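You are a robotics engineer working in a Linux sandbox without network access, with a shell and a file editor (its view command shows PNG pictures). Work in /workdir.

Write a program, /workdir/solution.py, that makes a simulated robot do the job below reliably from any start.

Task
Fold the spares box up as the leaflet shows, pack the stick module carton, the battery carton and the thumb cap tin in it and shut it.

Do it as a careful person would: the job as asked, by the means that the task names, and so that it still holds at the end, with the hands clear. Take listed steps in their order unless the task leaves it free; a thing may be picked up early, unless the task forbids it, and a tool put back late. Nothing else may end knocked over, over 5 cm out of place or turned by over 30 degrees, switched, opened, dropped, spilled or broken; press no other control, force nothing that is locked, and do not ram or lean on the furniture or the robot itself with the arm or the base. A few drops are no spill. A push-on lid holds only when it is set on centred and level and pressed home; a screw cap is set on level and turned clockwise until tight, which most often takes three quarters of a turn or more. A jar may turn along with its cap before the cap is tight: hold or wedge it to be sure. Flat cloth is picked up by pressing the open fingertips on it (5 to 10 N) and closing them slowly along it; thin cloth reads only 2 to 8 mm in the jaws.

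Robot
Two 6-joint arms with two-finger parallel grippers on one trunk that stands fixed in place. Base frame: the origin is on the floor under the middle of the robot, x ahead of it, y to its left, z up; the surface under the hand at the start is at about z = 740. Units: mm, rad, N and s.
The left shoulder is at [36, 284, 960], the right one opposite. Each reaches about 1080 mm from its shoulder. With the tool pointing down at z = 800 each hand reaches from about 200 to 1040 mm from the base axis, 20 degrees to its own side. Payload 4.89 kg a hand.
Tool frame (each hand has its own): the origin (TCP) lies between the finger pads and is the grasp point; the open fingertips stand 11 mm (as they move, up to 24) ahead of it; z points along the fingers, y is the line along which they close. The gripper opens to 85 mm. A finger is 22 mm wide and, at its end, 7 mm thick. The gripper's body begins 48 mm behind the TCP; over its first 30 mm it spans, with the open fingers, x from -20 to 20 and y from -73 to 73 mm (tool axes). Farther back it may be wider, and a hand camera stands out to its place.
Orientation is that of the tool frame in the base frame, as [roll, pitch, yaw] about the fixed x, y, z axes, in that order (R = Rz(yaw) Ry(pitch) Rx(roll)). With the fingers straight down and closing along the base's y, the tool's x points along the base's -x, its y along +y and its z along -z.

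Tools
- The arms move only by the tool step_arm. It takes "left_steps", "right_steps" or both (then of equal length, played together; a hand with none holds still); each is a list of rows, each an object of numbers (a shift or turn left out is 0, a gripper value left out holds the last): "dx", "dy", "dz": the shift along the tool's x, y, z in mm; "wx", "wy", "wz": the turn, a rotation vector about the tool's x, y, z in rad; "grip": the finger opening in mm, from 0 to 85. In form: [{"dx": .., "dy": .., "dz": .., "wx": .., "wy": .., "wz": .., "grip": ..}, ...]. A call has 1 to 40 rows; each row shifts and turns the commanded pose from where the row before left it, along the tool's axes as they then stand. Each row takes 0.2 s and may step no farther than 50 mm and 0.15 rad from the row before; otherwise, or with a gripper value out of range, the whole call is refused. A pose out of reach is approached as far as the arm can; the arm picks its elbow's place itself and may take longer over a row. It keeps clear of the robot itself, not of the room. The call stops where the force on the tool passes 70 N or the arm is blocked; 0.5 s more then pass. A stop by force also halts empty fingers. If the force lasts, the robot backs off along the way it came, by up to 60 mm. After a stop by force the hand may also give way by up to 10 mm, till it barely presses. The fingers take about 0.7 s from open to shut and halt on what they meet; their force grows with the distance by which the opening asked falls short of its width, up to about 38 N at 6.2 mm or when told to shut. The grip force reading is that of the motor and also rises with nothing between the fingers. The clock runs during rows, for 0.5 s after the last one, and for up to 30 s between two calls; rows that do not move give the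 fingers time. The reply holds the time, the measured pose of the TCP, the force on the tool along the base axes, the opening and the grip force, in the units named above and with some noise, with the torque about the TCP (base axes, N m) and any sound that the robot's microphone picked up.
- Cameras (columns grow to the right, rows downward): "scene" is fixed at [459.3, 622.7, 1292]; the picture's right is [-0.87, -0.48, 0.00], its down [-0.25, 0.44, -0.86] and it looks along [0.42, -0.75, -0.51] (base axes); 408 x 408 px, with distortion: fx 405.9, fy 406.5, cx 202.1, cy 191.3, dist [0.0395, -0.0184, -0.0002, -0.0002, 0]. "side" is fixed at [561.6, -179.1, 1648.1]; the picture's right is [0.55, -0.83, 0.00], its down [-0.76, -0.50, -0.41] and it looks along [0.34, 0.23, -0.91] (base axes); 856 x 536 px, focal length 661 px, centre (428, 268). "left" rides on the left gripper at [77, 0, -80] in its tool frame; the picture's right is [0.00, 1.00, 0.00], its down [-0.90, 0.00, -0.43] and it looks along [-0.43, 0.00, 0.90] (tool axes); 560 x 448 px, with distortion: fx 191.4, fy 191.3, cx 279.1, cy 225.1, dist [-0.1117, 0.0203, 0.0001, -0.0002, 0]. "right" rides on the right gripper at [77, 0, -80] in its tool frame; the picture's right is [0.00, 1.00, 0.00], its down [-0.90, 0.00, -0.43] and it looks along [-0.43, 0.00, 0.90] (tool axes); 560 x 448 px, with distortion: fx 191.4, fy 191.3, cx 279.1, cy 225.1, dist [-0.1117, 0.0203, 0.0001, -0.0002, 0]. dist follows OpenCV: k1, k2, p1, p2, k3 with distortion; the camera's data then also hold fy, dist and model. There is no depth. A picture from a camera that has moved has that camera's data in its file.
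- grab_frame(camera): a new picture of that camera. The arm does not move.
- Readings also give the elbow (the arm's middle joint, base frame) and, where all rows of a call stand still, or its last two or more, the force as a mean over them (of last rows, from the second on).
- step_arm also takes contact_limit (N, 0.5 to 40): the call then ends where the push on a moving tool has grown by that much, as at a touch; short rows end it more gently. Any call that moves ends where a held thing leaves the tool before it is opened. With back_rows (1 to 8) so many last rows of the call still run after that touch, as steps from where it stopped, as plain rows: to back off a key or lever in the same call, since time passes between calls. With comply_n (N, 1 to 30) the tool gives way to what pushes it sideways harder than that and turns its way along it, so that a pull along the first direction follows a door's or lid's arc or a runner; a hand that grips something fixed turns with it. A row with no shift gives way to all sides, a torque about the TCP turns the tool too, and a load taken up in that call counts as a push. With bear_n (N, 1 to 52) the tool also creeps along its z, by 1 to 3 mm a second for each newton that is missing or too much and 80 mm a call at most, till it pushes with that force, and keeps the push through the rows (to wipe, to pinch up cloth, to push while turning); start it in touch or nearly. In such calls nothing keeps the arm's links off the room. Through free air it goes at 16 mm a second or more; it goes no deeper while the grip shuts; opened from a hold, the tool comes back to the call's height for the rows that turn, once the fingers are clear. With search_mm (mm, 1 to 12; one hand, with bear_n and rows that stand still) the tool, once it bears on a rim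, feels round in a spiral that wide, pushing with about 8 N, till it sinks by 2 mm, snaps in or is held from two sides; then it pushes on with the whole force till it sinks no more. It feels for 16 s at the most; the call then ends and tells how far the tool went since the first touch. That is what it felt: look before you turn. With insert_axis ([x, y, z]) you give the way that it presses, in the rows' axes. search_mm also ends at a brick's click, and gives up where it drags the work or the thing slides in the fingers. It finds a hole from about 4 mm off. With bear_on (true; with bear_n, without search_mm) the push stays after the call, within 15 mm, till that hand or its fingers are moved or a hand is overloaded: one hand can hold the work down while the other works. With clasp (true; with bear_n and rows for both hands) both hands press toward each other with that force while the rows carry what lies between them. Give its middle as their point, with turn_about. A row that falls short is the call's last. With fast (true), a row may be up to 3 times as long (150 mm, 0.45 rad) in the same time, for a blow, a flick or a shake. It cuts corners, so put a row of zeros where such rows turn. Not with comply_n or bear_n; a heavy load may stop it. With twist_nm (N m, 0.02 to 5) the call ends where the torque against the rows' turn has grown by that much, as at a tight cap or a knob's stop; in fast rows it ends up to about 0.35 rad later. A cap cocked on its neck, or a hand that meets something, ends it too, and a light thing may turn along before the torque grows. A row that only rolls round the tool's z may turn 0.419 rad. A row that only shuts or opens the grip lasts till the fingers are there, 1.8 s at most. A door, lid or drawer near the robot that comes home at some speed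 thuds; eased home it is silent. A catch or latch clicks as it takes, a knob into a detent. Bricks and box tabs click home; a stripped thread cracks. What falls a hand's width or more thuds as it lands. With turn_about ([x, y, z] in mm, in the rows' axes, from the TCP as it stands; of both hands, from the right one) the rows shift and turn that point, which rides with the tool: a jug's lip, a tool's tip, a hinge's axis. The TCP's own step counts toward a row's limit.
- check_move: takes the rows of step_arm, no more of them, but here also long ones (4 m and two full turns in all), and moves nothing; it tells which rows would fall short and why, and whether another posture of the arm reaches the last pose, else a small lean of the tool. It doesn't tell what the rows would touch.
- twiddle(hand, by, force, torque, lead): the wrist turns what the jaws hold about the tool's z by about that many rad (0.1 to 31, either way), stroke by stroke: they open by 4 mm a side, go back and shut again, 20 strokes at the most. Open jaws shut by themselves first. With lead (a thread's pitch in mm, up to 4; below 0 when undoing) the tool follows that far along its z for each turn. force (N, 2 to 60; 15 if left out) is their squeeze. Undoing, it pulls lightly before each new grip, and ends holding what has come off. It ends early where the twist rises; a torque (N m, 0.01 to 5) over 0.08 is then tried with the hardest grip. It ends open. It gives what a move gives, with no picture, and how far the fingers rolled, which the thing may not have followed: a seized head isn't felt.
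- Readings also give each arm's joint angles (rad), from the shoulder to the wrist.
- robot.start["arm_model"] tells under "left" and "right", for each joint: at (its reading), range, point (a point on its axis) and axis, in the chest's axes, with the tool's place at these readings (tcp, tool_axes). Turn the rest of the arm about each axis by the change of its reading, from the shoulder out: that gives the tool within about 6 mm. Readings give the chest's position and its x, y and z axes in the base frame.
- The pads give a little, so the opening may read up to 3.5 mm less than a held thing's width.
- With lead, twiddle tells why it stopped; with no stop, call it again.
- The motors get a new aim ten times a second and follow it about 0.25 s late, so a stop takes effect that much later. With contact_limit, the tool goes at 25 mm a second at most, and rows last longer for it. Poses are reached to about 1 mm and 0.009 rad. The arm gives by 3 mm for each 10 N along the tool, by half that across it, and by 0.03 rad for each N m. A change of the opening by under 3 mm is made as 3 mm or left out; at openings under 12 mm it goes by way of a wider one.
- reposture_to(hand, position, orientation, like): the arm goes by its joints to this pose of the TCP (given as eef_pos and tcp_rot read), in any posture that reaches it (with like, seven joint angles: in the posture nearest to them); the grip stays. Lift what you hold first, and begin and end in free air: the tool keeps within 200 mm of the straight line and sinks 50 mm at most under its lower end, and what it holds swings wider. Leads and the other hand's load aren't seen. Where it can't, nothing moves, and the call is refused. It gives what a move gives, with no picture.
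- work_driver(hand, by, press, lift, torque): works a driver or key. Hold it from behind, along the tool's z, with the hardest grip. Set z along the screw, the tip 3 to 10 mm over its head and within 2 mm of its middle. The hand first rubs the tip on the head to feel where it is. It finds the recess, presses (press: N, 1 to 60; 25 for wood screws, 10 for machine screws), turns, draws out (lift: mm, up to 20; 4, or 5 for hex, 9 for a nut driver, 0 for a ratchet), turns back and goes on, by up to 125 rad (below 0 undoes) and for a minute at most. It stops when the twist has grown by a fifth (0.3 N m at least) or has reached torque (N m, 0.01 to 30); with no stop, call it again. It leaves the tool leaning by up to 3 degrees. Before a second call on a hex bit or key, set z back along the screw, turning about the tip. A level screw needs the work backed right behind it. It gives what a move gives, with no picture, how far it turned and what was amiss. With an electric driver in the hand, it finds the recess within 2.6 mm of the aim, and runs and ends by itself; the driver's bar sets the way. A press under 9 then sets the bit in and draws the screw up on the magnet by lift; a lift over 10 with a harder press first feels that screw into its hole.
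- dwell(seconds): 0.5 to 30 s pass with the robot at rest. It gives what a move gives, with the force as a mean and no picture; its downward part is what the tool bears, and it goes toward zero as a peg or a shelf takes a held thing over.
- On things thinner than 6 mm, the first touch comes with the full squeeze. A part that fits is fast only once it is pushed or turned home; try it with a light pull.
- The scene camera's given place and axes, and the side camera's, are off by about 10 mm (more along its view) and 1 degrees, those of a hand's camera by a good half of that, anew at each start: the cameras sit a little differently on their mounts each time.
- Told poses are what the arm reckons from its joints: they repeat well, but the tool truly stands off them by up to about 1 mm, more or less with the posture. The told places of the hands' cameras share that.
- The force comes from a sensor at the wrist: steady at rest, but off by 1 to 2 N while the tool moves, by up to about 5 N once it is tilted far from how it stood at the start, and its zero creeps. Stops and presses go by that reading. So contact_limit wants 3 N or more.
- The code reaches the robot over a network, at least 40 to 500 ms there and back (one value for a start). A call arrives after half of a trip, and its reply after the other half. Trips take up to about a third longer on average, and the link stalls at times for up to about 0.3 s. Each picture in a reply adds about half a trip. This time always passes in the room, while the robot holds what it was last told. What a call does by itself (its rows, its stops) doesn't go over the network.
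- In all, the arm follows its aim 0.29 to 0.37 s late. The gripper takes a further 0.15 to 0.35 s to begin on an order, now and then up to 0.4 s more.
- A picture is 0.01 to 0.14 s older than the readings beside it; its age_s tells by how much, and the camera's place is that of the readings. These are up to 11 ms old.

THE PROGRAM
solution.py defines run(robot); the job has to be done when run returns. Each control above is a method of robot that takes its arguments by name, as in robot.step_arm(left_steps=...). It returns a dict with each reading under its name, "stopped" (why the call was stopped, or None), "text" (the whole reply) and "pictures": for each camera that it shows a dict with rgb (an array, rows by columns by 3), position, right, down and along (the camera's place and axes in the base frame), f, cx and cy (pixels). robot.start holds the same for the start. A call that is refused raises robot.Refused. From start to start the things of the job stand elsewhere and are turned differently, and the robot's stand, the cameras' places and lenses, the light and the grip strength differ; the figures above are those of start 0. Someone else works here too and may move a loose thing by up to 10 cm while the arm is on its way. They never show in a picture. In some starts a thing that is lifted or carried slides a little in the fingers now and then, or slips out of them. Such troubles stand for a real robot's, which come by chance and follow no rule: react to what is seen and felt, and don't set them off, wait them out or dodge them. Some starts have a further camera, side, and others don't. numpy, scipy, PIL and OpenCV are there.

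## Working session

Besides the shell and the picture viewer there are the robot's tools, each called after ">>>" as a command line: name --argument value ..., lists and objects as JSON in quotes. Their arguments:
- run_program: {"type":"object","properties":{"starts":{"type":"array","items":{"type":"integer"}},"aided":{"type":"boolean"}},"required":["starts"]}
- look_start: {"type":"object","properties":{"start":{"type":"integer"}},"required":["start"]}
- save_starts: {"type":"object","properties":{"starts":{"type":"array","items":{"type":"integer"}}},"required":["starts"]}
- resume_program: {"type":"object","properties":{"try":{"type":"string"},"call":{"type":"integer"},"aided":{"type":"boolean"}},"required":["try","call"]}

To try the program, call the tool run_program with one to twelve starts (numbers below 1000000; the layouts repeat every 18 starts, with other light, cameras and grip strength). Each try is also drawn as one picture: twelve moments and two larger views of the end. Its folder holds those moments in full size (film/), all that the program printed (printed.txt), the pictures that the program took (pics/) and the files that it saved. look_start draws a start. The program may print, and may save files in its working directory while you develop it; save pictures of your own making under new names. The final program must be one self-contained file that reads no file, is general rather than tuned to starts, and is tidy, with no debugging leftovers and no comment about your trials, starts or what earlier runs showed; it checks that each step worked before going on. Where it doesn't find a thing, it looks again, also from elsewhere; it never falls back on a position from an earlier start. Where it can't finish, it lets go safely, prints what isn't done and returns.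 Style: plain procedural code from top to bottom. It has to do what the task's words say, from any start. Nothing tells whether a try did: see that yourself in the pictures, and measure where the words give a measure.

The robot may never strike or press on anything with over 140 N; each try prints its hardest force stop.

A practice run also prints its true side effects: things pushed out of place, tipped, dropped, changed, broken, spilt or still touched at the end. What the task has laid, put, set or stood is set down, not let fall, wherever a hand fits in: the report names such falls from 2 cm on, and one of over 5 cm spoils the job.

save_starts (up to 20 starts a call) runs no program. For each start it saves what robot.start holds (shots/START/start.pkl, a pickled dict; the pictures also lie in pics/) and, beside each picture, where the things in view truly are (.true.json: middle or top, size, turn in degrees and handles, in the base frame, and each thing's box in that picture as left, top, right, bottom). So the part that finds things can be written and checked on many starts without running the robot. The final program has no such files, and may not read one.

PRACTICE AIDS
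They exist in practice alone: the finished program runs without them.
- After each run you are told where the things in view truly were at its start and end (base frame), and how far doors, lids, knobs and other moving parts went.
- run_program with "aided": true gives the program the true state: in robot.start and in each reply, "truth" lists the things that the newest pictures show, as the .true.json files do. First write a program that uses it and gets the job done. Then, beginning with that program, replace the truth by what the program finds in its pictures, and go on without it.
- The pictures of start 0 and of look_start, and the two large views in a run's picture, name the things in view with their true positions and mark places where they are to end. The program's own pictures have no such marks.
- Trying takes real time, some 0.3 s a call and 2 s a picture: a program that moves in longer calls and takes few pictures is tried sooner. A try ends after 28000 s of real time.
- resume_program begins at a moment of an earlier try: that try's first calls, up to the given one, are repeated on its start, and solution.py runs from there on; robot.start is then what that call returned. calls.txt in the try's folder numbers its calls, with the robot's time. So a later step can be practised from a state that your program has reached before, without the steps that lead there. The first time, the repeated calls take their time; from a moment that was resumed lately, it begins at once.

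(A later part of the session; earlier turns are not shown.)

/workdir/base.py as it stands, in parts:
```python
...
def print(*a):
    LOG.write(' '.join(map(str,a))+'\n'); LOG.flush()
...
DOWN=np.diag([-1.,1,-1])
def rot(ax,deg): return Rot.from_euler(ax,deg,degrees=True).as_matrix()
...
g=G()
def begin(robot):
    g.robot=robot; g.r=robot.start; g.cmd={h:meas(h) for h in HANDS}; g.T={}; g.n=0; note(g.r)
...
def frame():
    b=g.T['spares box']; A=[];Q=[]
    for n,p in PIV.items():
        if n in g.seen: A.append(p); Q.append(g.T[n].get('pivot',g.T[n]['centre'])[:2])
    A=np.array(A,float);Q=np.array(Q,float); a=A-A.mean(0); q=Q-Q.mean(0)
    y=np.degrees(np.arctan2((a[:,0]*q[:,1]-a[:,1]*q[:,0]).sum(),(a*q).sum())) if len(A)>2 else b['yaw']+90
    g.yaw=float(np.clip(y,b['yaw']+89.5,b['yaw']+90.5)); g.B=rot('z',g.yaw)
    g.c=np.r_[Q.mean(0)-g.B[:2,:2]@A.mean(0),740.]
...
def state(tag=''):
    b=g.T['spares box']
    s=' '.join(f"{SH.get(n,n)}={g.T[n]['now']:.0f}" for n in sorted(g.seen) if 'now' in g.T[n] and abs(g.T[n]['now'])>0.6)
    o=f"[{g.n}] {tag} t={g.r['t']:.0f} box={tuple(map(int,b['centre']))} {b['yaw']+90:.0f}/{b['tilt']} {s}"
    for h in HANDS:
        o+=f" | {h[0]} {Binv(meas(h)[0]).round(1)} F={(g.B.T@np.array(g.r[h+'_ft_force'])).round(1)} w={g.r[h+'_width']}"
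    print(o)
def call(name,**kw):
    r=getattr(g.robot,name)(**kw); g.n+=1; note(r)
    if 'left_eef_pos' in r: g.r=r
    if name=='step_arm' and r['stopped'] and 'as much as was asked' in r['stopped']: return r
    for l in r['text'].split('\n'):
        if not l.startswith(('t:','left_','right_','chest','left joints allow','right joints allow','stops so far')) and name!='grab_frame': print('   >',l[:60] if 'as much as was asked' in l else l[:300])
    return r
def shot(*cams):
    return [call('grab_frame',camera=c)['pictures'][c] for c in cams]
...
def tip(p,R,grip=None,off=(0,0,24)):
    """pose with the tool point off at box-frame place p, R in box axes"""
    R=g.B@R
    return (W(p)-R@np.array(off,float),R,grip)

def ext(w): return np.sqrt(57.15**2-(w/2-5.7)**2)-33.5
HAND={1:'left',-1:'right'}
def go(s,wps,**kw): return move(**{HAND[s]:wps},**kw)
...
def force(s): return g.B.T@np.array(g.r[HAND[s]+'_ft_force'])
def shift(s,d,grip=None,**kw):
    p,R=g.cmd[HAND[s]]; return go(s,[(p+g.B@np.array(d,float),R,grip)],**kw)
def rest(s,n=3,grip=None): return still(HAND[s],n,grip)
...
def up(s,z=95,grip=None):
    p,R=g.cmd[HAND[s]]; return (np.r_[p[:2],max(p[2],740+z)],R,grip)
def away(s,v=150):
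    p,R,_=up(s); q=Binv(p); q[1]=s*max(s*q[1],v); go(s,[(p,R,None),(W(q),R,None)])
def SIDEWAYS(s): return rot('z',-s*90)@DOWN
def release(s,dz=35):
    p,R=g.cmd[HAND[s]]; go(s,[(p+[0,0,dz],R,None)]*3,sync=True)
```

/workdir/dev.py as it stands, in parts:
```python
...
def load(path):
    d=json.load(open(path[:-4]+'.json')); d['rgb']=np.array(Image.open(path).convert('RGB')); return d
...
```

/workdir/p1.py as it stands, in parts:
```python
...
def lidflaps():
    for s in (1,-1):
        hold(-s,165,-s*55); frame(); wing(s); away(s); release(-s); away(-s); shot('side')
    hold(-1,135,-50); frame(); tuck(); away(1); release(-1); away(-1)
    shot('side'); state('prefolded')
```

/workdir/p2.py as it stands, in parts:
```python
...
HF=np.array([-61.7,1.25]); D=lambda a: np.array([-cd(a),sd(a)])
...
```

>>> resume_program --try "027_start0" --call 108 --aided true

```text
start 0: the program ran to its end; ended at 296 s after 21 calls; force stops 0; side effects: none; picture: runs/028_start0/film.png
truly, at the start (base frame, mm): spares box middle [751.0, 23.0, 741.0], turned -108.0 degrees; stick module carton middle [963.0, 133.0, 750.0], turned -105.0 degrees; spares box inside top [753.0, 22.0, 743.0], turned -108.0 degrees; battery carton middle [943.0, 207.0, 749.0], turned -95.0 degrees; thumb cap tin middle [1022.0, -175.0, 750.0], turned -63.0 degrees; spares box right side middle [718.0, -81.0, 741.0], turned to 0.0 degrees (shut 90.0, open 0.0); spares box inner wall middle [624.0, 63.0, 741.0], turned to -0.0 degrees (shut 90.0, open 0.0); spares box right front ear middle [637.0, -55.0, 741.0], turned to -0.0 degrees (shut 90.0, open 0.0); spares box left front ear middle [702.0, 151.0, 741.0], turned to -0.0 degrees (shut 90.0, open 0.0);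 spares box wall top middle [648.0, 55.0, 741.0], turned to -0.0 degrees (shut 90.0, open 0.0); spares box right back ear middle [797.0, -105.0, 741.0], turned to 0.0 degrees (shut 90.0, open 0.0); spares box front wall middle [672.0, 48.0, 741.0], turned to -0.0 degrees (shut 90.0, open 0.0); spares box right lid wing middle [878.0, -120.0, 741.0], turned to 0.0 degrees (shut 90.0, open 0.0); spares box left side middle [784.0, 126.0, 741.0], turned to 0.0 degrees (shut 90.0, open 0.0); spares box back wall middle [830.0, -2.0, 741.0], turned to -0.0 degrees (shut 90.0, open 0.0); spares box lid middle [905.0, -26.0, 741.0], turned to -0.0 degrees (shut 90.0, open 0.0)
truly, at the end (base frame, mm): spares box middle [633.0, 17.0, 742.0], turned -91.0 degrees; stick module carton middle [963.0, 133.0, 750.0], turned -105.0 degrees; spares box inside top [635.0, 17.0, 743.0], turned -91.0 degrees; battery carton middle [943.0, 207.0, 749.0], turned -95.0 degrees; thumb cap tin middle [1022.0, -175.0, 750.0], turned -63.0 degrees; spares box left side middle [635.0, 106.0, 763.0], turned to 83.2 degrees (shut 90.0, open 0.0); spares box right side middle [631.0, -72.0, 763.0], turned to 83.7 degrees (shut 90.0, open 0.0); spares box left front ear middle [575.0, 81.0, 766.0], turned to 87.5 degrees (shut 90.0, open 0.0); spares box right back ear middle [691.0, -49.0, 765.0], turned to 88.0 degrees (shut 90.0, open 0.0); spares box left back ear middle [693.0, 81.0, 766.0], turned to 88.1 degrees (shut 90.0, open 0.0); spares box right front ear middle [573.0, -43.0, 766.0], turned to 89.6 degrees (shut 90.0, open 0.0); spares box inner wall middle [565.0, 19.0, 790.0], turned to 65.2 degrees (shut 90.0, open 0.0); spares box wall top middle [545.0, 19.0, 779.0], turned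 to 42.2 degrees (shut 90.0, open 0.0); spares box front wall middle [558.0, 19.0, 758.0], turned to 51.4 degrees (shut 90.0, open 0.0); spares box right lid wing middle [795.0, -84.0, 742.0], turned to 0.0 degrees (shut 90.0, open 0.0); spares box back wall middle [716.0, 15.0, 742.0], turned to 0.0 degrees (shut 90.0, open 0.0)
truly, parts that move: spares box right side turns from 90 (shut) to 0 (open) degrees: 0 at the start, 0 to 92.1 on the way, 83.7 at the end; spares box inner wall turns from 90 (shut) to 0 (open) degrees: -0 at the start, -0 to 110.3 on the way, 65.2 at the end; spares box right front ear turns from 90 (shut) to 0 (open) degrees: -0 at the start, -0 to 90.3 on the way, 89.6 at the end; spares box left front ear turns from 90 (shut) to 0 (open) degrees: -0 at the start, -0 to 99 on the way, 87.5 at the end; spares box wall top turns from 90 (shut) to 0 (open) degrees: -0 at the start, -0 to 74.8 on the way, 42.2 at the end; spares box right back ear turns from 90 (shut) to 0 (open) degrees: 0 at the start, 0 to 88.1 on the way, 88 at the end; spares box front wall turns from 90 (shut) to 0 (open) degrees: -0 at the start, -1.7 to 90.8 on the way, 51.4 at the end; spares box right lid wing turns from 90 (shut) to 0 (open) degrees: 0 at the start, 0 to 0 on the way, 0 at the end
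```

```bash
cd /workdir; ./L | sed 's/box=//' | cut -c1-260
```

```text
[1] s t=264 (636, 11, 741) -1/0 fw=89 iw=94 Lbe=88 Lfe=90 Ls=88 Rbe=88 Rfe=90 Rs=92 wt=75 | l [-35.6  21.8  40.4] F=[ 3.2 -1.2  2.1] w=0.0 | r [ 17.2 -48.   15.6] F=[-5.  -5.7 54.5] w=80.8
[3] in t=267 (635, 11, 741) -1/0 fw=90 iw=107 Lbe=88 Lfe=90 Ls=88 Rbe=88 Rfe=90 Rs=92 wt=70 | l [-41.   21.4  40.5] F=[12.4 -3.8 -1.2] w=0.0 | r [ 16.8 -48.   15.6] F=[-6.5 -5.2 55.1] w=81.3
[5] down t=269 (635, 11, 741) -1/0 fw=90 iw=108 Lbe=88 Lfe=90 Ls=88 Rbe=88 Rfe=90 Rs=92 wt=70 | l [-41.4  21.5  40.2] F=[ 9.8 -4.1  3.3] w=0.0 | r [ 16.7 -47.9  15.6] F=[-6.7 -5.1 54.9] w=81.3
[7] down t=272 (635, 10, 741) -1/0 fw=90 iw=108 Lbe=88 Lfe=90 Ls=88 Rbe=88 Rfe=90 Rs=92 wt=70 | l [-41.5  22.   36.8] F=[ 9.3 -1.2  4.9] w=0.0 | r [ 16.5 -47.6  14.8] F=[-7.3 -5.9 51.4] w=82.7
[9] down t=276 (635, 10, 741) -1/0 fw=90 iw=109 Lbe=88 Lfe=90 Ls=88 Rbe=88 Rfe=90 Rs=92 wt=70 | l [-41.5  22.3  34.6] F=[ 8.6 -0.1  4. ] w=0.0 | r [ 17.  -48.   15.8] F=[-7.  -6.5 53.4] w=80.8
[11] down t=280 (635, 10, 741) 0/0 fw=90 iw=110 Lbe=88 Lfe=90 Ls=88 Rbe=88 Rfe=90 Rs=92 wt=70 | l [-42.5  22.5  31.1] F=[6.9 0.2 2.8] w=0.0 | r [ 17.1 -48.   15.7] F=[-8.2 -6.1 53. ] w=81.3
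[13] down t=283 (635, 10, 741) 0/0 fw=90 iw=110 Lbe=88 Lfe=90 Ls=88 Rbe=88 Rfe=90 Rs=92 wt=70 | l [-42.6  22.3  29.4] F=[6.5 0.1 3.2] w=0.0 | r [ 17.1 -48.   15.7] F=[-8.1 -5.9 53.5] w=80.8
[14] off t=285 (635, 10, 741) 0/0 fw=88 iw=97 Lbe=88 Lfe=89 Ls=87 Rbe=88 Rfe=90 Rs=92 wt=64 | l [-29.9  21.9  27. ] F=[ 1.1 -0.4 -0.7] w=0.0 | r [ 17.1 -48.   15.5] F=[-6.6 -6.1 52.5] w=81.3
[15] up t=287 (635, 11, 741) 0/0 fw=52 iw=65 Lbe=88 Lfe=88 Ls=83 Rbe=88 Rfe=90 Rs=92 wt=42 | l [-30.6  21.7  86.5] F=[-0.4 -0.7 -1.3] w=0.0 | r [ 17.3 -48.1  15.9] F=[-7.2 -6.3 53. ] w=80.4
   > stopped in row 3 (right hand): the held thing left the tool; the commanded pose is now the measured one
[21] end t=295 (633, 17, 742) -1/0 fw=51 iw=65 Lbe=88 Lfe=88 Ls=83 Rbe=88 Rfe=90 Rs=84 wt=42 | l [-29.8 149.9  94.4] F=[-0.4 -0.6 -1. ] w=0.0 | r [  16.9 -148.9   96.5] F=[-1.3 -1.   0. ] w=76.9
```

```bash
cd /workdir; cat >> p2.py <<'E'
def pinch(s,v=45):
    # outer pad's end on the front wall
    def P(p,t,w): 
        R=rot('y',-t)@SIDEWAYS(s); side=-np.sign(R[0,1])
        return tip((p[0],s*v,p[1]),R,w,(0,side*w/2,ext(w)))
    O=lambda f,r=14,gap=0: HF+D(f)*r+D(f-90)*(1.25+gap)
    go(s,[up(s,110,66),tip((-130,s*90,110),SIDEWAYS(s),66),P(O(50,75,7),40,66),P(O(50,16,7),40,66)]); state('around')
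    go(s,[P(O(60),40,66),P(O(75),40,64),P(O(86),40,58)],speed=40); state('up')
    for t,w in ((36,44),(28,37),(20,29),(12,22),(6,16),(0,12)):
        go(s,[P(O(88+(t<15)*2,13),t,w)]*4,speed=40); state(f'{t} {w}')
    p,R,_=tip((-58.4,s*v,11),SIDEWAYS(s),0,(0,0,ext(9))); go(s,[(p,R,0)]*5); state('pinched'); print(g.r[HAND[s]+'_finger_force'])
E
cat > r.py <<'E'
def run(robot):
    begin(robot); shot('side'); frame(); state('s'); s=1
    pinch(s); release(-1,60); away(-1); shot('side'); state('free')
    shift(s,(45,0,0),speed=60); shot('side'); frame(); state('moved')
    for k in range(9):
        shift(s,(0,0,-2.5),speed=15); rest(s,2); state('down')
        if force(s)[2]>52: break
    rest(s,5,30); state('open'); release(s,60); state('up'); away(1); shot('side','scene'); state('end')
E
cat base.py p1.py p2.py r.py > solution.py
```

```text
(no output)
```

>>> resume_program --try "028_start0" --call 123 --aided true

```text
start 0: the program ran to its end; ended at 348 s after 39 calls; force stops 0; side effects: none; picture: runs/029_start0/film.png
truly, at the start (base frame, mm): spares box middle [751.0, 23.0, 741.0], turned -108.0 degrees; stick module carton middle [963.0, 133.0, 750.0], turned -105.0 degrees; spares box inside top [753.0, 22.0, 743.0], turned -108.0 degrees; battery carton middle [943.0, 207.0, 749.0], turned -95.0 degrees; thumb cap tin middle [1022.0, -175.0, 750.0], turned -63.0 degrees; spares box right side middle [718.0, -81.0, 741.0], turned to 0.0 degrees (shut 90.0, open 0.0); spares box inner wall middle [624.0, 63.0, 741.0], turned to -0.0 degrees (shut 90.0, open 0.0); spares box right front ear middle [637.0, -55.0, 741.0], turned to -0.0 degrees (shut 90.0, open 0.0); spares box left front ear middle [702.0, 151.0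, 741.0], turned to -0.0 degrees (shut 90.0, open 0.0); spares box wall top middle [648.0, 55.0, 741.0], turned to -0.0 degrees (shut 90.0, open 0.0); spares box right back ear middle [797.0, -105.0, 741.0], turned to 0.0 degrees (shut 90.0, open 0.0); spares box front wall middle [672.0, 48.0, 741.0], turned to -0.0 degrees (shut 90.0, open 0.0); spares box right lid wing middle [878.0, -120.0, 741.0], turned to 0.0 degrees (shut 90.0, open 0.0); spares box left side middle [784.0, 126.0, 741.0], turned to 0.0 degrees (shut 90.0, open 0.0); spares box back wall middle [830.0, -2.0, 741.0], turned to -0.0 degrees (shut 90.0, open 0.0); spares box lid middle [905.0, -26.0, 741.0], turned to -0.0 degrees (shut 90.0, open 0.0)
truly, at the end (base frame, mm): spares box middle [681.0, 11.0, 742.0], turned -90.0 degrees; stick module carton middle [963.0, 133.0, 750.0], turned -105.0 degrees; spares box inside top [682.0, 11.0, 743.0], turned -90.0 degrees; battery carton middle [943.0, 207.0, 749.0], turned -95.0 degrees; thumb cap tin middle [1022.0, -175.0, 750.0], turned -63.0 degrees; spares box right side middle [680.0, -74.0, 763.0], turned to 91.6 degrees (shut 90.0, open 0.0); spares box left side middle [681.0, 99.0, 763.0], turned to 88.3 degrees (shut 90.0, open 0.0); spares box left front ear middle [623.0, 72.0, 764.0], turned to 89.6 degrees (shut 90.0, open 0.0); spares box right back ear middle [739.0, -50.0, 762.0], turned to 88.0 degrees (shut 90.0, open 0.0); spares box wall top middle [622.0, 12.0, 786.0], turned to 72.1 degrees (shut 90.0, open 0.0); spares box left back ear middle [740.0, 74.0, 764.0], turned to 88.1 degrees (shut 90.0, open 0.0); spares box inner wall middle [626.0, 12.0, 765.0], turned to 106.5 degrees (shut 90.0, open 0.0); spares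 box front wall middle [619.0, 12.0, 763.0], turned to 89.7 degrees (shut 90.0, open 0.0); spares box back wall middle [764.0, 11.0, 742.0], turned to -0.0 degrees (shut 90.0, open 0.0); spares box right lid wing middle [844.0, -87.0, 742.0], turned to 0.0 degrees (shut 90.0, open 0.0); spares box left lid wing middle [845.0, 108.0, 742.0], turned to 0.1 degrees (shut 90.0, open 0.0)
truly, parts that move: spares box right side turns from 90 (shut) to 0 (open) degrees: 0 at the start, 0 to 92.1 on the way, 91.6 at the end; spares box inner wall turns from 90 (shut) to 0 (open) degrees: -0 at the start, -0 to 115.2 on the way, 106.5 at the end; spares box right front ear turns from 90 (shut) to 0 (open) degrees: -0 at the start, -0 to -0 on the way, -0 at the end; spares box left front ear turns from 90 (shut) to 0 (open) degrees: -0 at the start, -0 to 89.8 on the way, 89.6 at the end; spares box wall top turns from 90 (shut) to 0 (open) degrees: -0 at the start, -0 to 74.8 on the way, 72.1 at the end; spares box right back ear turns from 90 (shut) to 0 (open) degrees: 0 at the start, 0 to 88.1 on the way, 88 at the end; spares box front wall turns from 90 (shut) to 0 (open) degrees: -0 at the start, -0 to 90.3 on the way, 89.7 at the end; spares box right lid wing turns from 90 (shut) to 0 (open) degrees: 0 at the start, 0 to 0 on the way, 0 at the end
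```

```bash
cd /workdir; ./L | sed 's/box=//' | cut -c1-260
```

```text
[1] s t=287 (635, 11, 741) 0/0 fw=52 iw=65 Lbe=88 Lfe=88 Ls=83 Rbe=88 Rs=92 wt=42 | l [-28.9  22.3  86.5] F=[-0.4 -0.7 -1.3] w=0.0 | r [ 17.9 -48.5  15.7] F=[-7.3 -6.1 53. ] w=80.4
[2] around t=294 (635, 11, 741) 0/0 fw=52 iw=65 Lbe=88 Lfe=88 Ls=83 Rbe=88 Rs=92 wt=42 | l [-63.7  45.5  42.4] F=[-2.2  1.8  1.3] w=66.4 | r [ 18.  -48.4  15.3] F=[-6.2 -4.7 52.4] w=81.3
[3] up t=296 (635, 11, 741) -1/0 fw=76 iw=65 Lbe=88 Lfe=88 Ls=83 Rbe=88 Rs=92 wt=42 | l [-54.5  45.5  48.1] F=[-5.9  2.   0.4] w=58.4 | r [ 18.1 -48.4  15.3] F=[-5.6 -4.4 52.2] w=81.3
[4] 36 44 t=298 (635, 11, 741) -1/0 fw=82 iw=69 Lbe=88 Lfe=88 Ls=83 Rbe=88 Rs=92 wt=45 | l [-58.3  45.1  44.6] F=[-2.1  1.8  2.3] w=44.7 | r [ 18.2 -48.4  15.4] F=[-5.3 -4.3 52.4] w=81.3
[5] 28 37 t=300 (635, 11, 741) -1/0 fw=84 iw=80 Lbe=88 Lfe=89 Ls=85 Rbe=88 Rs=92 wt=46 | l [-57.3  45.1  42.3] F=[-0.9  0.4  2. ] w=37.6 | r [ 18.2 -48.4  15.3] F=[-5.7 -4.2 53. ] w=81.3
[6] 20 29 t=302 (635, 11, 741) -1/0 fw=87 iw=91 Lbe=88 Lfe=89 Ls=86 Rbe=88 Rs=92 wt=51 | l [-57.1  45.3  40.4] F=[1.1 0.9 1.6] w=29.2 | r [ 18.2 -48.4  15.3] F=[-5.9 -4.6 52.5] w=81.3
[7] 12 22 t=304 (635, 11, 741) -1/0 fw=88 iw=99 Lbe=88 Lfe=89 Ls=87 Rbe=88 Rs=92 wt=56 | l [-56.7  45.4  39.4] F=[1.5 0.5 1.1] w=22.5 | r [ 18.2 -48.4  15.3] F=[-5.5 -4.8 52.4] w=81.3
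[8] 6 16 t=305 (635, 11, 741) -1/0 fw=89 iw=109 Lbe=88 Lfe=90 Ls=87 Rbe=88 Rs=92 wt=60 | l [-57.2  45.1  38.5] F=[ 1.8 -0.5  0.4] w=15.1 | r [ 18.2 -48.4  15.3] F=[-5.5 -4.6 52.6] w=81.3
[9] 0 12 t=307 (635, 11, 741) -1/0 fw=90 iw=113 Lbe=88 Lfe=90 Ls=88 Rbe=88 Rs=92 wt=63 | l [-56.4  45.3  37.5] F=[ 2.2 -2.   0.6] w=11.5 | r [ 18.2 -48.4  15.3] F=[-5.5 -4.7 52.3] w=81.3
[10] pinched t=309 (635, 11, 741) -1/0 fw=90 iw=114 Lbe=88 Lfe=90 Ls=88 Rbe=88 Rs=92 wt=65 | l [-57.4  45.1  36.9] F=[1.7 0.1 6.3] w=9.2 | r [ 18.2 -48.4  15.3] F=[-5.3 -4.3 52. ] w=81.3
36.5
   > stopped in row 3 (right hand): the held thing left the tool; the commanded pose is now the measured one
[14] free t=314 (635, 12, 742) 0/1 fw=90 iw=115 Lbe=88 Lfe=90 Ls=88 Rbe=88 Rs=92 wt=65 | l [-57.7  46.4  37.2] F=[-0.5  0.3  1.3] w=9.2 | r [  17.9 -151.1   94.1] F=[-0.4 -0.2  1. ] w=76.4
[16] moved t=317 (679, 12, 743) 0/1 fw=90 iw=115 Lbe=88 Lfe=90 Ls=88 Rbe=88 Rs=92 wt=65 | l [-58.1  45.   37.5] F=[-0.6 -0.2 -0.2] w=9.2 | r [ -26. -152.   94.] F=[-0.5 -0.1  1.2] w=76.4
[18] down t=320 (679, 12, 742) 0/0 fw=90 iw=115 Lbe=88 Lfe=90 Ls=88 Rbe=88 Rs=92 wt=65 | l [-58.   44.9  37.3] F=[-1.2 -0.3  4.1] w=9.2 | r [ -26.1 -152.    94.1] F=[-0.6 -0.1  1.2] w=76.4
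[20] down t=322 (679, 12, 742) 0/0 fw=90 iw=115 Lbe=88 Lfe=90 Ls=88 Rbe=88 Rs=92 wt=65 | l [-57.8  44.7  37. ] F=[-2.  -0.4  8.6] w=9.2 | r [ -26.2 -152.    94.1] F=[-0.6 -0.2  1.2] w=76.4
[22] down t=325 (680, 12, 742) 0/0 fw=90 iw=115 Lbe=88 Lfe=90 Ls=88 Rbe=88 Rs=92 wt=65 | l [-57.6  44.6  36.6] F=[-3.5  2.5 14.7] w=9.2 | r [ -26.3 -152.    94.2] F=[-0.5 -0.2  1.1] w=76.4
[24] down t=327 (680, 12, 742) 0/0 fw=90 iw=115 Lbe=88 Lfe=90 Ls=88 Rbe=88 Rs=92 wt=65 | l [-57.4  44.5  36.5] F=[-2.6  4.  19. ] w=9.2 | r [ -26.4 -152.    94.3] F=[-0.5 -0.   1.3] w=76.4
[26] down t=330 (680, 12, 742) 0/0 fw=90 iw=115 Lbe=88 Lfe=90 Ls=88 Rbe=88 Rs=92 wt=65 | l [-57.4  44.5  36.4] F=[-2.5  1.8 22.7] w=9.2 | r [ -26.4 -152.    94.4] F=[-0.5 -0.3  1.3] w=76.4
[28] down t=332 (680, 11, 742) 0/0 fw=90 iw=114 Lbe=88 Lfe=90 Ls=88 Rbe=88 Rs=92 wt=66 | l [-57.3  44.4  36.2] F=[-4.3  2.3 30.6] w=9.2 | r [ -26.5 -152.    94.5] F=[-0.5 -0.1  1.4] w=76.4
[30] down t=335 (680, 11, 742) 0/0 fw=90 iw=113 Lbe=88 Lfe=90 Ls=88 Rbe=88 Rs=92 wt=67 | l [-57.   44.5  36.2] F=[-6.   3.8 35.7] w=9.2 | r [ -26.6 -152.    94.5] F=[-0.5 -0.2  1.2] w=76.4
[32] down t=337 (680, 11, 742) 0/0 fw=90 iw=111 Lbe=88 Lfe=90 Ls=88 Rbe=88 Rs=92 wt=69 | l [-56.8  44.4  35.9] F=[-6.5  4.2 38.8] w=9.2 | r [ -26.8 -152.1   94.7] F=[-0.5 -0.1  1.2] w=76.4
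[34] down t=340 (680, 11, 742) 0/1 fw=90 iw=107 Lbe=88 Lfe=90 Ls=88 Rbe=88 Rs=92 wt=73 | l [-56.6  44.   35.4] F=[-7.2  4.  42.2] w=9.2 | r [ -26.9 -152.1   94.8] F=[-0.6 -0.3  1.2] w=76.4
[35] open t=343 (681, 11, 742) 0/0 fw=90 iw=106 Lbe=88 Lfe=90 Ls=88 Rbe=88 Rs=92 wt=72 | l [-55.6  44.8  35.6] F=[-0.1 -0.1  0. ] w=30.0 | r [ -26.  -152.3   94.2] F=[-1.  -0.4  1.2] w=76.4
[36] up t=345 (681, 11, 742) 0/0 fw=90 iw=106 Lbe=88 Lfe=90 Ls=88 Rbe=88 Rs=92 wt=72 | l [-58.2  44.8  75.5] F=[-0.2 -0.  -0.1] w=30.0 | r [ -26.1 -152.3   94.2] F=[-1.4 -0.5  0.7] w=76.4
[39] end t=346 (681, 11, 742) 0/0 fw=90 iw=106 Lbe=88 Lfe=90 Ls=88 Rbe=88 Rs=92 wt=72 | l [-57.9 150.1  94.7] F=[-0.3 -0.1 -0.2] w=30.0 | r [ -26.  -152.3   94.2] F=[-1.1 -0.6  0.6] w=76.4
```

```bash
cd /workdir
tail -3 runs/029_start0/calls.txt
cat > r.py <<'E'
def run(robot):
    begin(robot); shot('side'); frame(); state('s'); s=1
    go(s,[up(s,110,0),tip((-58,0,80),DOWN,0,(0,0,ext(0))),tip((-58,0,51),DOWN,0,(0,0,ext(0)))]); rest(s,3)
    for k in range(12):
        shift(s,(0,0,-2.5),speed=15); rest(s,2); state('down'); print(g.T['wall top']['now'],g.T['inner wall']['now'])
        if force(s)[2]>48: break
    call('dwell',seconds=4); state('dw'); print(g.r['text'])
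    release(s,60); state('up'); call('dwell',seconds=4); state('dw'); away(1); shot('side','scene'); state('end'); print(g.T)
E
cat base.py p1.py p2.py r.py > solution.py
```

```text
160 346.5 s step_arm
161 346.8 s grab_frame
162 347.3 s grab_frame
```

>>> resume_program --try "029_start0" --call 162 --aided true

```text
start 0: the program ran to its end; ended at 398 s after 33 calls; force stops 0; side effects: none; picture: runs/030_start0/film.png
truly, at the start (base frame, mm): spares box middle [751.0, 23.0, 741.0], turned -108.0 degrees; stick module carton middle [963.0, 133.0, 750.0], turned -105.0 degrees; spares box inside top [753.0, 22.0, 743.0], turned -108.0 degrees; battery carton middle [943.0, 207.0, 749.0], turned -95.0 degrees; thumb cap tin middle [1022.0, -175.0, 750.0], turned -63.0 degrees; spares box right side middle [718.0, -81.0, 741.0], turned to 0.0 degrees (shut 90.0, open 0.0); spares box inner wall middle [624.0, 63.0, 741.0], turned to -0.0 degrees (shut 90.0, open 0.0); spares box right front ear middle [637.0, -55.0, 741.0], turned to -0.0 degrees (shut 90.0, open 0.0); spares box left front ear middle [702.0, 151.0, 741.0], turned to -0.0 degrees (shut 90.0, open 0.0); spares box wall top middle [648.0, 55.0, 741.0], turned to -0.0 degrees (shut 90.0, open 0.0); spares box right back ear middle [797.0, -105.0, 741.0], turned to 0.0 degrees (shut 90.0, open 0.0); spares box front wall middle [672.0, 48.0, 741.0], turned to -0.0 degrees (shut 90.0, open 0.0); spares box right lid wing middle [878.0, -120.0, 741.0], turned to 0.0 degrees (shut 90.0, open 0.0); spares box left side middle [784.0, 126.0, 741.0], turned to 0.0 degrees (shut 90.0, open 0.0); spares box back wall middle [830.0, -2.0, 741.0], turned to -0.0 degrees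 (shut 90.0, open 0.0); spares box lid middle [905.0, -26.0, 741.0], turned to -0.0 degrees (shut 90.0, open 0.0)
truly, at the end (base frame, mm): spares box middle [681.0, 11.0, 742.0], turned -90.0 degrees; stick module carton middle [963.0, 133.0, 750.0], turned -105.0 degrees; spares box inside top [683.0, 11.0, 743.0], turned -90.0 degrees; battery carton middle [943.0, 207.0, 749.0], turned -95.0 degrees; thumb cap tin middle [1022.0, -175.0, 750.0], turned -63.0 degrees; spares box right side middle [681.0, -76.0, 763.0], turned to 89.4 degrees (shut 90.0, open 0.0); spares box left side middle [681.0, 98.0, 763.0], turned to 89.4 degrees (shut 90.0, open 0.0); spares box left front ear middle [623.0, 71.0, 763.0], turned to 89.5 degrees (shut 90.0, open 0.0); spares box right back ear middle [740.0, -52.0, 763.0], turned to 87.9 degrees (shut 90.0, open 0.0); spares box wall top middle [623.0, 11.0, 784.0], turned to 90.7 degrees (shut 90.0, open 0.0); spares box left back ear middle [740.0, 73.0, 763.0], turned to 88.1 degrees (shut 90.0, open 0.0); spares box inner wall middle [626.0, 11.0, 763.0], turned to 88.4 degrees (shut 90.0, open 0.0); spares box front wall middle [619.0, 11.0, 763.0], turned to 89.3 degrees (shut 90.0, open 0.0); spares box back wall middle [764.0, 11.0, 742.0], turned to -0.2 degrees (shut 90.0, open 0.0); spares box right lid wing middle [845.0, -88.0, 742.0], turned to 0.0 degrees (shut 90.0, open 0.0); spares box left lid wing middle [846.0, 108.0, 742.0], turned to 0.1 degrees (shut 90.0, open 0.0)
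truly, parts that move: spares box right side turns from 90 (shut) to 0 (open) degrees: 0 at the start, 0 to 92.1 on the way, 89.4 at the end; spares box inner wall turns from 90 (shut) to 0 (open) degrees: -0 at the start, -0 to 115.2 on the way, 88.4 at the end; spares box right front ear turns from 90 (shut) to 0 (open) degrees: -0 at the start, -0 to 90.2 on the way, 89.5 at the end; spares box left front ear turns from 90 (shut) to 0 (open) degrees: -0 at the start, -0 to 90.2 on the way, 89.5 at the end; spares box wall top turns from 90 (shut) to 0 (open) degrees: -0 at the start, -0 to 91.5 on the way, 90.7 at the end; spares box right back ear turns from 90 (shut) to 0 (open) degrees: 0 at the start, 0 to 88 on the way, 87.9 at the end; spares box front wall turns from 90 (shut) to 0 (open) degrees: -0 at the start, -0 to 90.7 on the way, 89.3 at the end; spares box right lid wing turns from 90 (shut) to 0 (open) degrees: 0 at the start, 0 to 0 on the way, 0 at the end
```

```bash
cd /workdir; ./L | sed 's/| r .*//; s/box=//' | cut -c1-3000
```

```text
[1] s t=347 (681, 11, 742) 0/0 fw=90 iw=106 Lbe=88 Lfe=90 Ls=88 Rbe=88 Rfe=90 Rs=92 wt=72 | l [-60.  150.   94.6] F=[-0.4 -0.2  0. ] w=30.0 
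[5] down t=356 (681, 11, 742) 0/0 fw=90 iw=106 Lbe=88 Lfe=90 Ls=88 Rbe=88 Rfe=90 Rs=92 wt=72 | l [-58.4   0.1  71.8] F=[-0.1 -0.2  0.2] w=0.0 
72.1 106.5
[7] down t=359 (681, 11, 741) 0/0 fw=90 iw=106 Lbe=88 Lfe=90 Ls=88 Rbe=88 Rfe=90 Rs=88 wt=72 | l [-58.2   0.2  70.9] F=[-1.3  0.6  5. ] w=0.0 
72.1 106.5
[9] down t=361 (681, 11, 741) 0/0 fw=90 iw=106 Lbe=88 Lfe=90 Ls=88 Rbe=88 Rfe=90 Rs=88 wt=72 | l [-58.    0.1  70.7] F=[-1.5  1.1  8.6] w=0.0 
72.5 106.1
   > heard: click, click
[11] down t=364 (681, 11, 741) 0/0 fw=91 iw=99 Lbe=88 Lfe=90 Ls=89 Rbe=88 Rfe=90 Rs=89 wt=80 | l [-57.3   0.1  69.8] F=[-1.6  1.3 13.5] w=0.0 
79.6 99.3
[13] down t=366 (681, 11, 741) 0/0 fw=91 iw=99 Lbe=88 Lfe=90 Ls=89 Rbe=88 Rfe=90 Rs=89 wt=80 | l [-57.3   0.1  69.7] F=[-0.6  0.7 16.4] w=0.0 
79.7 99.3
[15] down t=368 (681, 11, 741) 0/0 fw=91 iw=96 Lbe=88 Lfe=90 Ls=89 Rbe=88 Rfe=90 Rs=89 wt=83 | l [-57.2   0.   69.3] F=[-1.8  1.4 22.2] w=0.0 
82.6 96.4
[17] down t=371 (681, 11, 741) 0/0 fw=91 iw=93 Lbe=88 Lfe=90 Ls=89 Rbe=88 Rfe=90 Rs=89 wt=86 | l [-56.9   0.1  68.8] F=[-3.   2.3 27.2] w=0.0 
85.8 93.2
[19] down t=373 (681, 11, 741) 0/0 fw=91 iw=91 Lbe=88 Lfe=90 Ls=89 Rbe=88 Rfe=90 Rs=89 wt=88 | l [-56.8   0.   68.6] F=[-3.9  2.7 31.3] w=0.0 
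88.0 91.2
[21] down t=376 (681, 11, 741) 0/0 fw=91 iw=91 Lbe=88 Lfe=90 Ls=89 Rbe=88 Rfe=90 Rs=89 wt=89 | l [-56.6  -0.1  68.5] F=[-4.9  3.3 35.9] w=0.0 
89.2 91.2
[23] down t=378 (681, 11, 741) 0/0 fw=91 iw=90 Lbe=88 Lfe=90 Ls=89 Rbe=88 Rfe=90 Rs=89 wt=90 | l [-56.4  -0.5  68.6] F=[-6.6  4.3 42.4] w=0.0 
89.9 90.5
[25] down t=381 (681, 11, 741) 0/0 fw=91 iw=90 Lbe=88 Lfe=90 Ls=89 Rbe=88 Rfe=90 Rs=89 wt=91 | l [-56.2  -0.6  68.5] F=[-7.5  4.8 46.9] w=0.0 
90.7 89.7
[27] down t=383 (681, 11, 741) 0/0 fw=91 iw=89 Lbe=88 Lfe=90 Ls=89 Rbe=88 Rfe=90 Rs=89 wt=91 | l [-56.2  -0.7  68.4] F=[-5.5  4.4 50. ] w=0.0 
91.1 89.3
[28] dw t=388 (682, 11, 741) 0/0 fw=91 iw=89 Lbe=88 Lfe=90 Ls=89 Rbe=88 Rfe=90 Rs=89 wt=92 | l [-55.9  -0.9  68.4] F=[-5.7  4.6 52.4] w=0.0 
t: 388.1
left_eef_pos: [624.7, 10.9, 808.4]
left_tcp_rot: [-3.138, 0.015, 3.136]
left_ft_force: [-5.7, 4.6, 52.4]
left_mean force: [-5.36, 4.3, 50.59]
left_wrist_torque: [0.18, 0.12, 0.02]
left_width: 0.0
left_finger_force: 27.8
left_joint angles: [0.435, 0.691, 0.0, 1.536, 2.243, 1.574, 0.429]
left_elbow: [303.0, 300.0, 1286.9]
right_eef_pos: [650.6, -140.3, 834.9]
right_tcp_rot: [-3.141, 0.33, -0.024]
right_ft_force: [-0.9, -0.6, 0.8]
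right_mean force: [-0.84, -0.41, 0.78]
right_wrist_torque: [0.12, -0.15, 0.01]
right_width: 76.4
right_finger_force: 0.1
right_joint angles: [0.208, 0.703, 0.0, 1.372, 1.752, 1.496, -2.923]
right_elbow: [327.9, -357.1, 1283.9]
chest position: [-1.1, 0.2, 960.0]
chest axes: [[1.0, 0.0, 0.0012], [0.0, 1.0, -0.0001], [-0.0012, 0.0001, 1.0]]
[29] up t=390 (681, 11, 742) 0/0 fw=89 iw=88 Lbe=88 Lfe=90 Ls=89 Rbe=88 Rfe=90 Rs=89 wt=91 | l [-58.8   0.1 104. ] F=[-0.1 -0.6 -0.1] w=0.0 
[30] dw t=395 (681, 11, 742) 0/0 fw=89 iw=88 Lbe=88 Lfe=90 Ls=89 Rbe=88 Rfe=90 Rs=89 wt=91 | l [-58.8   0.1 104. ] F=[ 0.  -0.5 -0.1] w=0.0 
[33] end t=397 (681, 11, 742) 0/0 fw=89 iw=88 Lbe=88 Lfe=90 Ls=89 Rbe=88 Rfe=90 Rs=89 wt=91 | l [-58.1 150.4 104.6] F=[-0.1 -0.2 -0.1] w=0.0 
{'spares box': {'name': 'spares box', 'centre': [681.0, 11.0, 742.0], 'size': [173.0, 123.0, 3.0], 'yaw': -90.0, 'tilt': 0, 'foot_top_z': [740.0, 743.0]}, 'stick module carton': {'name': 'stick module carton', 'centre': [963.0, 133.0, 750.0], 'size': [50.0, 42.0, 20.0], 'yaw': -105.0, 'tilt': 0, 'foot_top_z': [740.0, 760.0]}, 'inside': {'name': 'spares box inside', 'top': [683.0, 11.0, 743.0], 'size': [146.0, 86.0], 'yaw': -90.0}, 'battery carton': {'name': 'battery carton', 'centre': [943.0, 207.0, 749.0], 'size': [56.0, 36.0, 18.0], 'yaw': -95.0, 'tilt': 0, 'foot_top_z': [740.0, 758.0]}, 'thumb cap tin': {'name': 'thumb cap tin', 'centre': [1022.0, -175.0, 750.0], 'size': [48.0, 48.0, 20.0], 'yaw': -63.0, 'tilt': 0, 'foot_top_z': [740.0, 760.0]}, 'right side': {'name': 'spares box right side', 'centre': [681.0, -76.0, 763.0], 'moves': 'turns', 'axis': [-1.0, 0.0, 0.0], 'pivot': [681.0, -76.0, 742.0], 'now': 89.4, 'shut_open': [90.0, 0.0]}, 'left side': {'name': 'spares box left side', 'centre': [681.0, 98.0, 763.0], 'moves':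 'turns', 'axis': [1.0, 0.0, 0.0], 'pivot': [681.0, 97.0, 742.0], 'now': 89.4, 'shut_open': [90.0, 0.0]}, 'left front ear': {'name': 'spares box left front ear', 'centre': [623.0, 71.0, 763.0], 'handles': [[623.0, 50.0, 755.0]], 'moves': 'turns', 'axis': [0.0, 0.01, 1.0], 'pivot': [623.0, 98.0, 764.0], 'now': 89.5, 'shut_open': [90.0, 0.0]}, 'right front ear': {'name': 'spares box right front ear', 'centre': [623.0, -49.0, 763.0], 'handles': [[622.0, -28.0, 759.0]], 'moves': 'turns', 'axis': [0.0, 0.01, -1.0], 'pivot': [623.0, -76.0, 764.0], 'now': 89.5, 'shut_open': [90.0, 0.0]}, 'right back ear': {'name': 'spares box right back ear', 'centre': [740.0, -52.0, 763.0], 'handles': [[741.0, -34.0, 759.0]], 'moves': 'turns', 'axis': [0.0, -0.01, 1.0], 'pivot': [739.0, -76.0, 764.0], 'now': 87.9, 'shut_open': [90.0, 0.0]}, 'wall top': {'name': 'spares box wall top', 'centre': [623.0, 11.0, 784.0], 'moves': 'turns', 'axis': [0.0, 1.0, 0.0], 'pivot': [619.0, 11.0, 784.0], 'now': 90.7, 'shut_open': [90.0, 0.0]}, 'left back ear': {'name': 'spares box left back ear', 'centre': [740.0, 73.0, 763.0], 'handles': [[741.0, 55.0, 755.0]], 'moves': 'turns', 'axis': [0.0, -0.01, -1.0], 'pivot': [740.0, 97.0, 764.0], 'now': 88.1, 'shut_open': [90.0, 0.0]}, 'inner wall': {'name': 'spares box inner wall', 'centre': [626.0, 11.0, 763.0], 'handles': [[627.0, 11.0, 750.0]], 'moves': 'turns', 'axis': [0.0, 1.0, 0.0], 'pivot': [626.0, 11.0, 785.0], 'now': 88.4, 'shut_open': [90.0, 0.0]}, 'front wall': {'name': 'spares box front wall', 'centre': [619.0, 11.0, 763.0], 'moves': 'turns', 'axis': [0.0, 1.0, 0.0], 'pivot': [620.0, 11.0, 741.0], 'now': 89.3, 'shut_open': [90.0, 0.0]}, 'back wall': {'name': 'spares box back wall', 'centre': [764.0, 11.0, 742.0], 'moves': 'turns', 'axis': [0.0, -1.0, 0.0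], 'pivot': [743.0, 11.0, 742.0], 'now': -0.2, 'shut_open': [90.0, 0.0]}, 'right lid wing': {'name': 'spares box right lid wing', 'centre': [845.0, -88.0, 742
```

```bash
cd /workdir
python3 - <<'E'
import json,glob
for f in ['shots/0/pics/000_side.true.json']+glob.glob('shots/0/pics/*left*.true.json'):
    try:
        d=json.load(open(f))
    except Exception as e: print(e); continue
    L=d if isinstance(d,list) else d.get('things',d)
    for t in L:
        print({k:v for k,v in t.items() if k in('name','centre','handles','pivot','shut_open')})
    break
E
ls shots/0/pics
```

```text
{'name': 'spares box', 'centre': [751.0, 23.0, 741.0]}
{'name': 'stick module carton', 'centre': [963.0, 133.0, 750.0]}
{'name': 'spares box inside'}
{'name': 'battery carton', 'centre': [943.0, 207.0, 749.0]}
{'name': 'thumb cap tin', 'centre': [1022.0, -175.0, 750.0]}
{'name': 'spares box right side', 'centre': [718.0, -81.0, 741.0], 'pivot': [725.0, -60.0, 741.0], 'shut_open': [90.0, 0.0]}
{'name': 'spares box inner wall', 'centre': [624.0, 63.0, 741.0], 'handles': [[612.0, 66.0, 741.0]], 'pivot': [645.0, 56.0, 741.0], 'shut_open': [90.0, 0.0]}
{'name': 'spares box right front ear', 'centre': [637.0, -55.0, 741.0], 'handles': [[618.0, -44.0, 741.0]], 'pivot': [663.0, -64.0, 741.0], 'shut_open': [90.0, 0.0]}
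{'name': 'spares box left front ear', 'centre': [702.0, 151.0, 741.0], 'handles': [[680.0, 149.0, 741.0]], 'pivot': [728.0, 144.0, 741.0], 'shut_open': [90.0, 0.0]}
{'name': 'spares box wall top', 'centre': [648.0, 55.0, 741.0], 'pivot': [651.0, 54.0, 741.0], 'shut_open': [90.0, 0.0]}
{'name': 'spares box right back ear', 'centre': [797.0, -105.0, 741.0], 'handles': [[816.0, -107.0, 741.0]], 'pivot': [774.0, -99.0, 741.0], 'shut_open': [90.0, 0.0]}
{'name': 'spares box front wall', 'centre': [672.0, 48.0, 741.0], 'pivot': [692.0, 41.0, 741.0], 'shut_open': [90.0, 0.0]}
{'name': 'spares box right lid wing', 'centre': [878.0, -120.0, 741.0], 'handles': [[884.0, -134.0, 741.0]], 'pivot': [880.0, -104.0, 741.0], 'shut_open': [90.0, 0.0]}
{'name': 'spares box left side', 'centre': [784.0, 126.0, 741.0], 'pivot': [777.0, 105.0, 741.0], 'shut_open': [90.0, 0.0]}
{'name': 'spares box back wall', 'centre': [830.0, -2.0, 741.0], 'pivot': [810.0, 4.0, 741.0], 'shut_open': [90.0, 0.0]}
{'name': 'spares box lid', 'centre': [905.0, -26.0, 741.0], 'pivot': [851.0, -9.0, 741.0], 'shut_open': [90.0, 0.0]}
000_left.json
000_left.png
000_left.true.json
000_right.json
000_right.png
000_right.true.json
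000_scene.json
000_scene.png
000_scene.true.json
000_side.json
000_side.png
000_side.true.json
```

View /workdir/v/leaf.png

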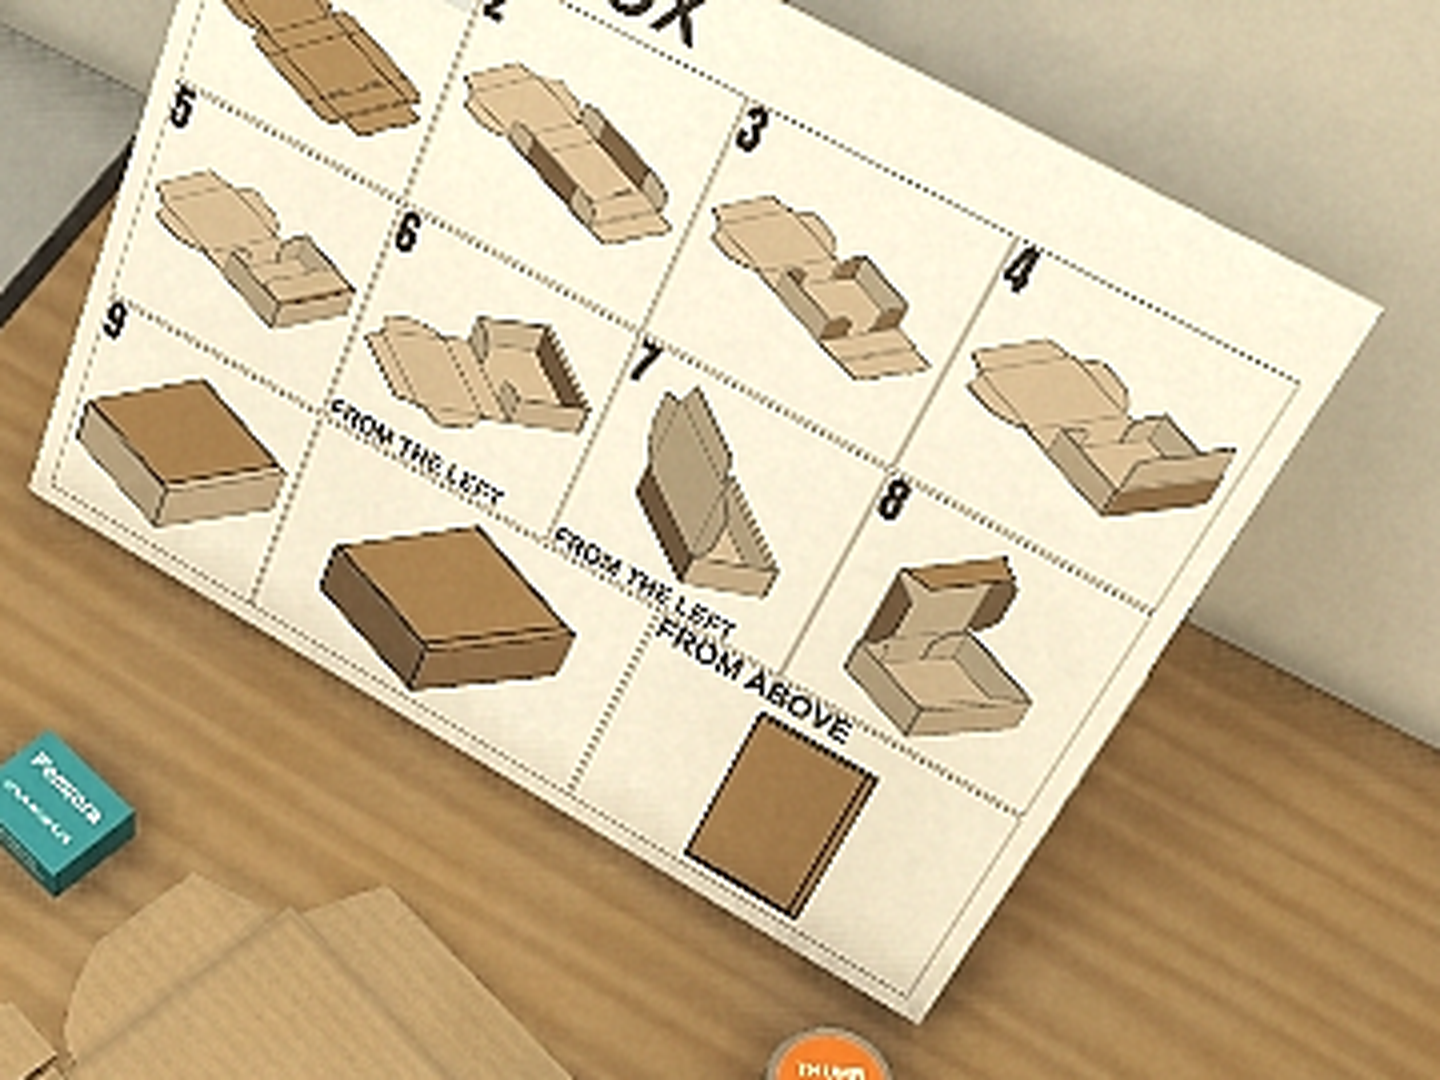

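```bash
cd /workdir; tail -1 runs/030_start0/calls.txt; cat >> p2.py <<'E'
def carry(s,x,y,yaw=0,v=0):
    R=SIDEWAYS(s); off=(0,0,ext(9))
    go(s,[up(s,110,30),tip((-58.2,v,80),R,30,off),tip((-58.2,v,16),R,30,off)]); rest(s,1,0); rest(s,2)
    p,R=g.cmd[HAND[s]]; Q=rot('z',yaw-g.yaw)
    go(s,[(np.r_[x,y,740]+Q@(p-g.c),Q@R,0)],speed=60); rest(s,2); rest(s,1,30); go(s,[up(s,110)]); away(s)
E
cat > r.py <<'E'
def run(robot):
    begin(robot); shot('side'); frame(); state('s'); go(-1,[up(-1,120),tip((0,-150,120),rot('z',100)@DOWN,0)]); carry(1,635,10); shot('side'); frame(); state('carried'); lidflaps(); carry(1,672,10); shot('side','scene'); state('end')
E
cat base.py p1.py p2.py r.py > solution.py
```

```text
195 397.6 s grab_frame
```

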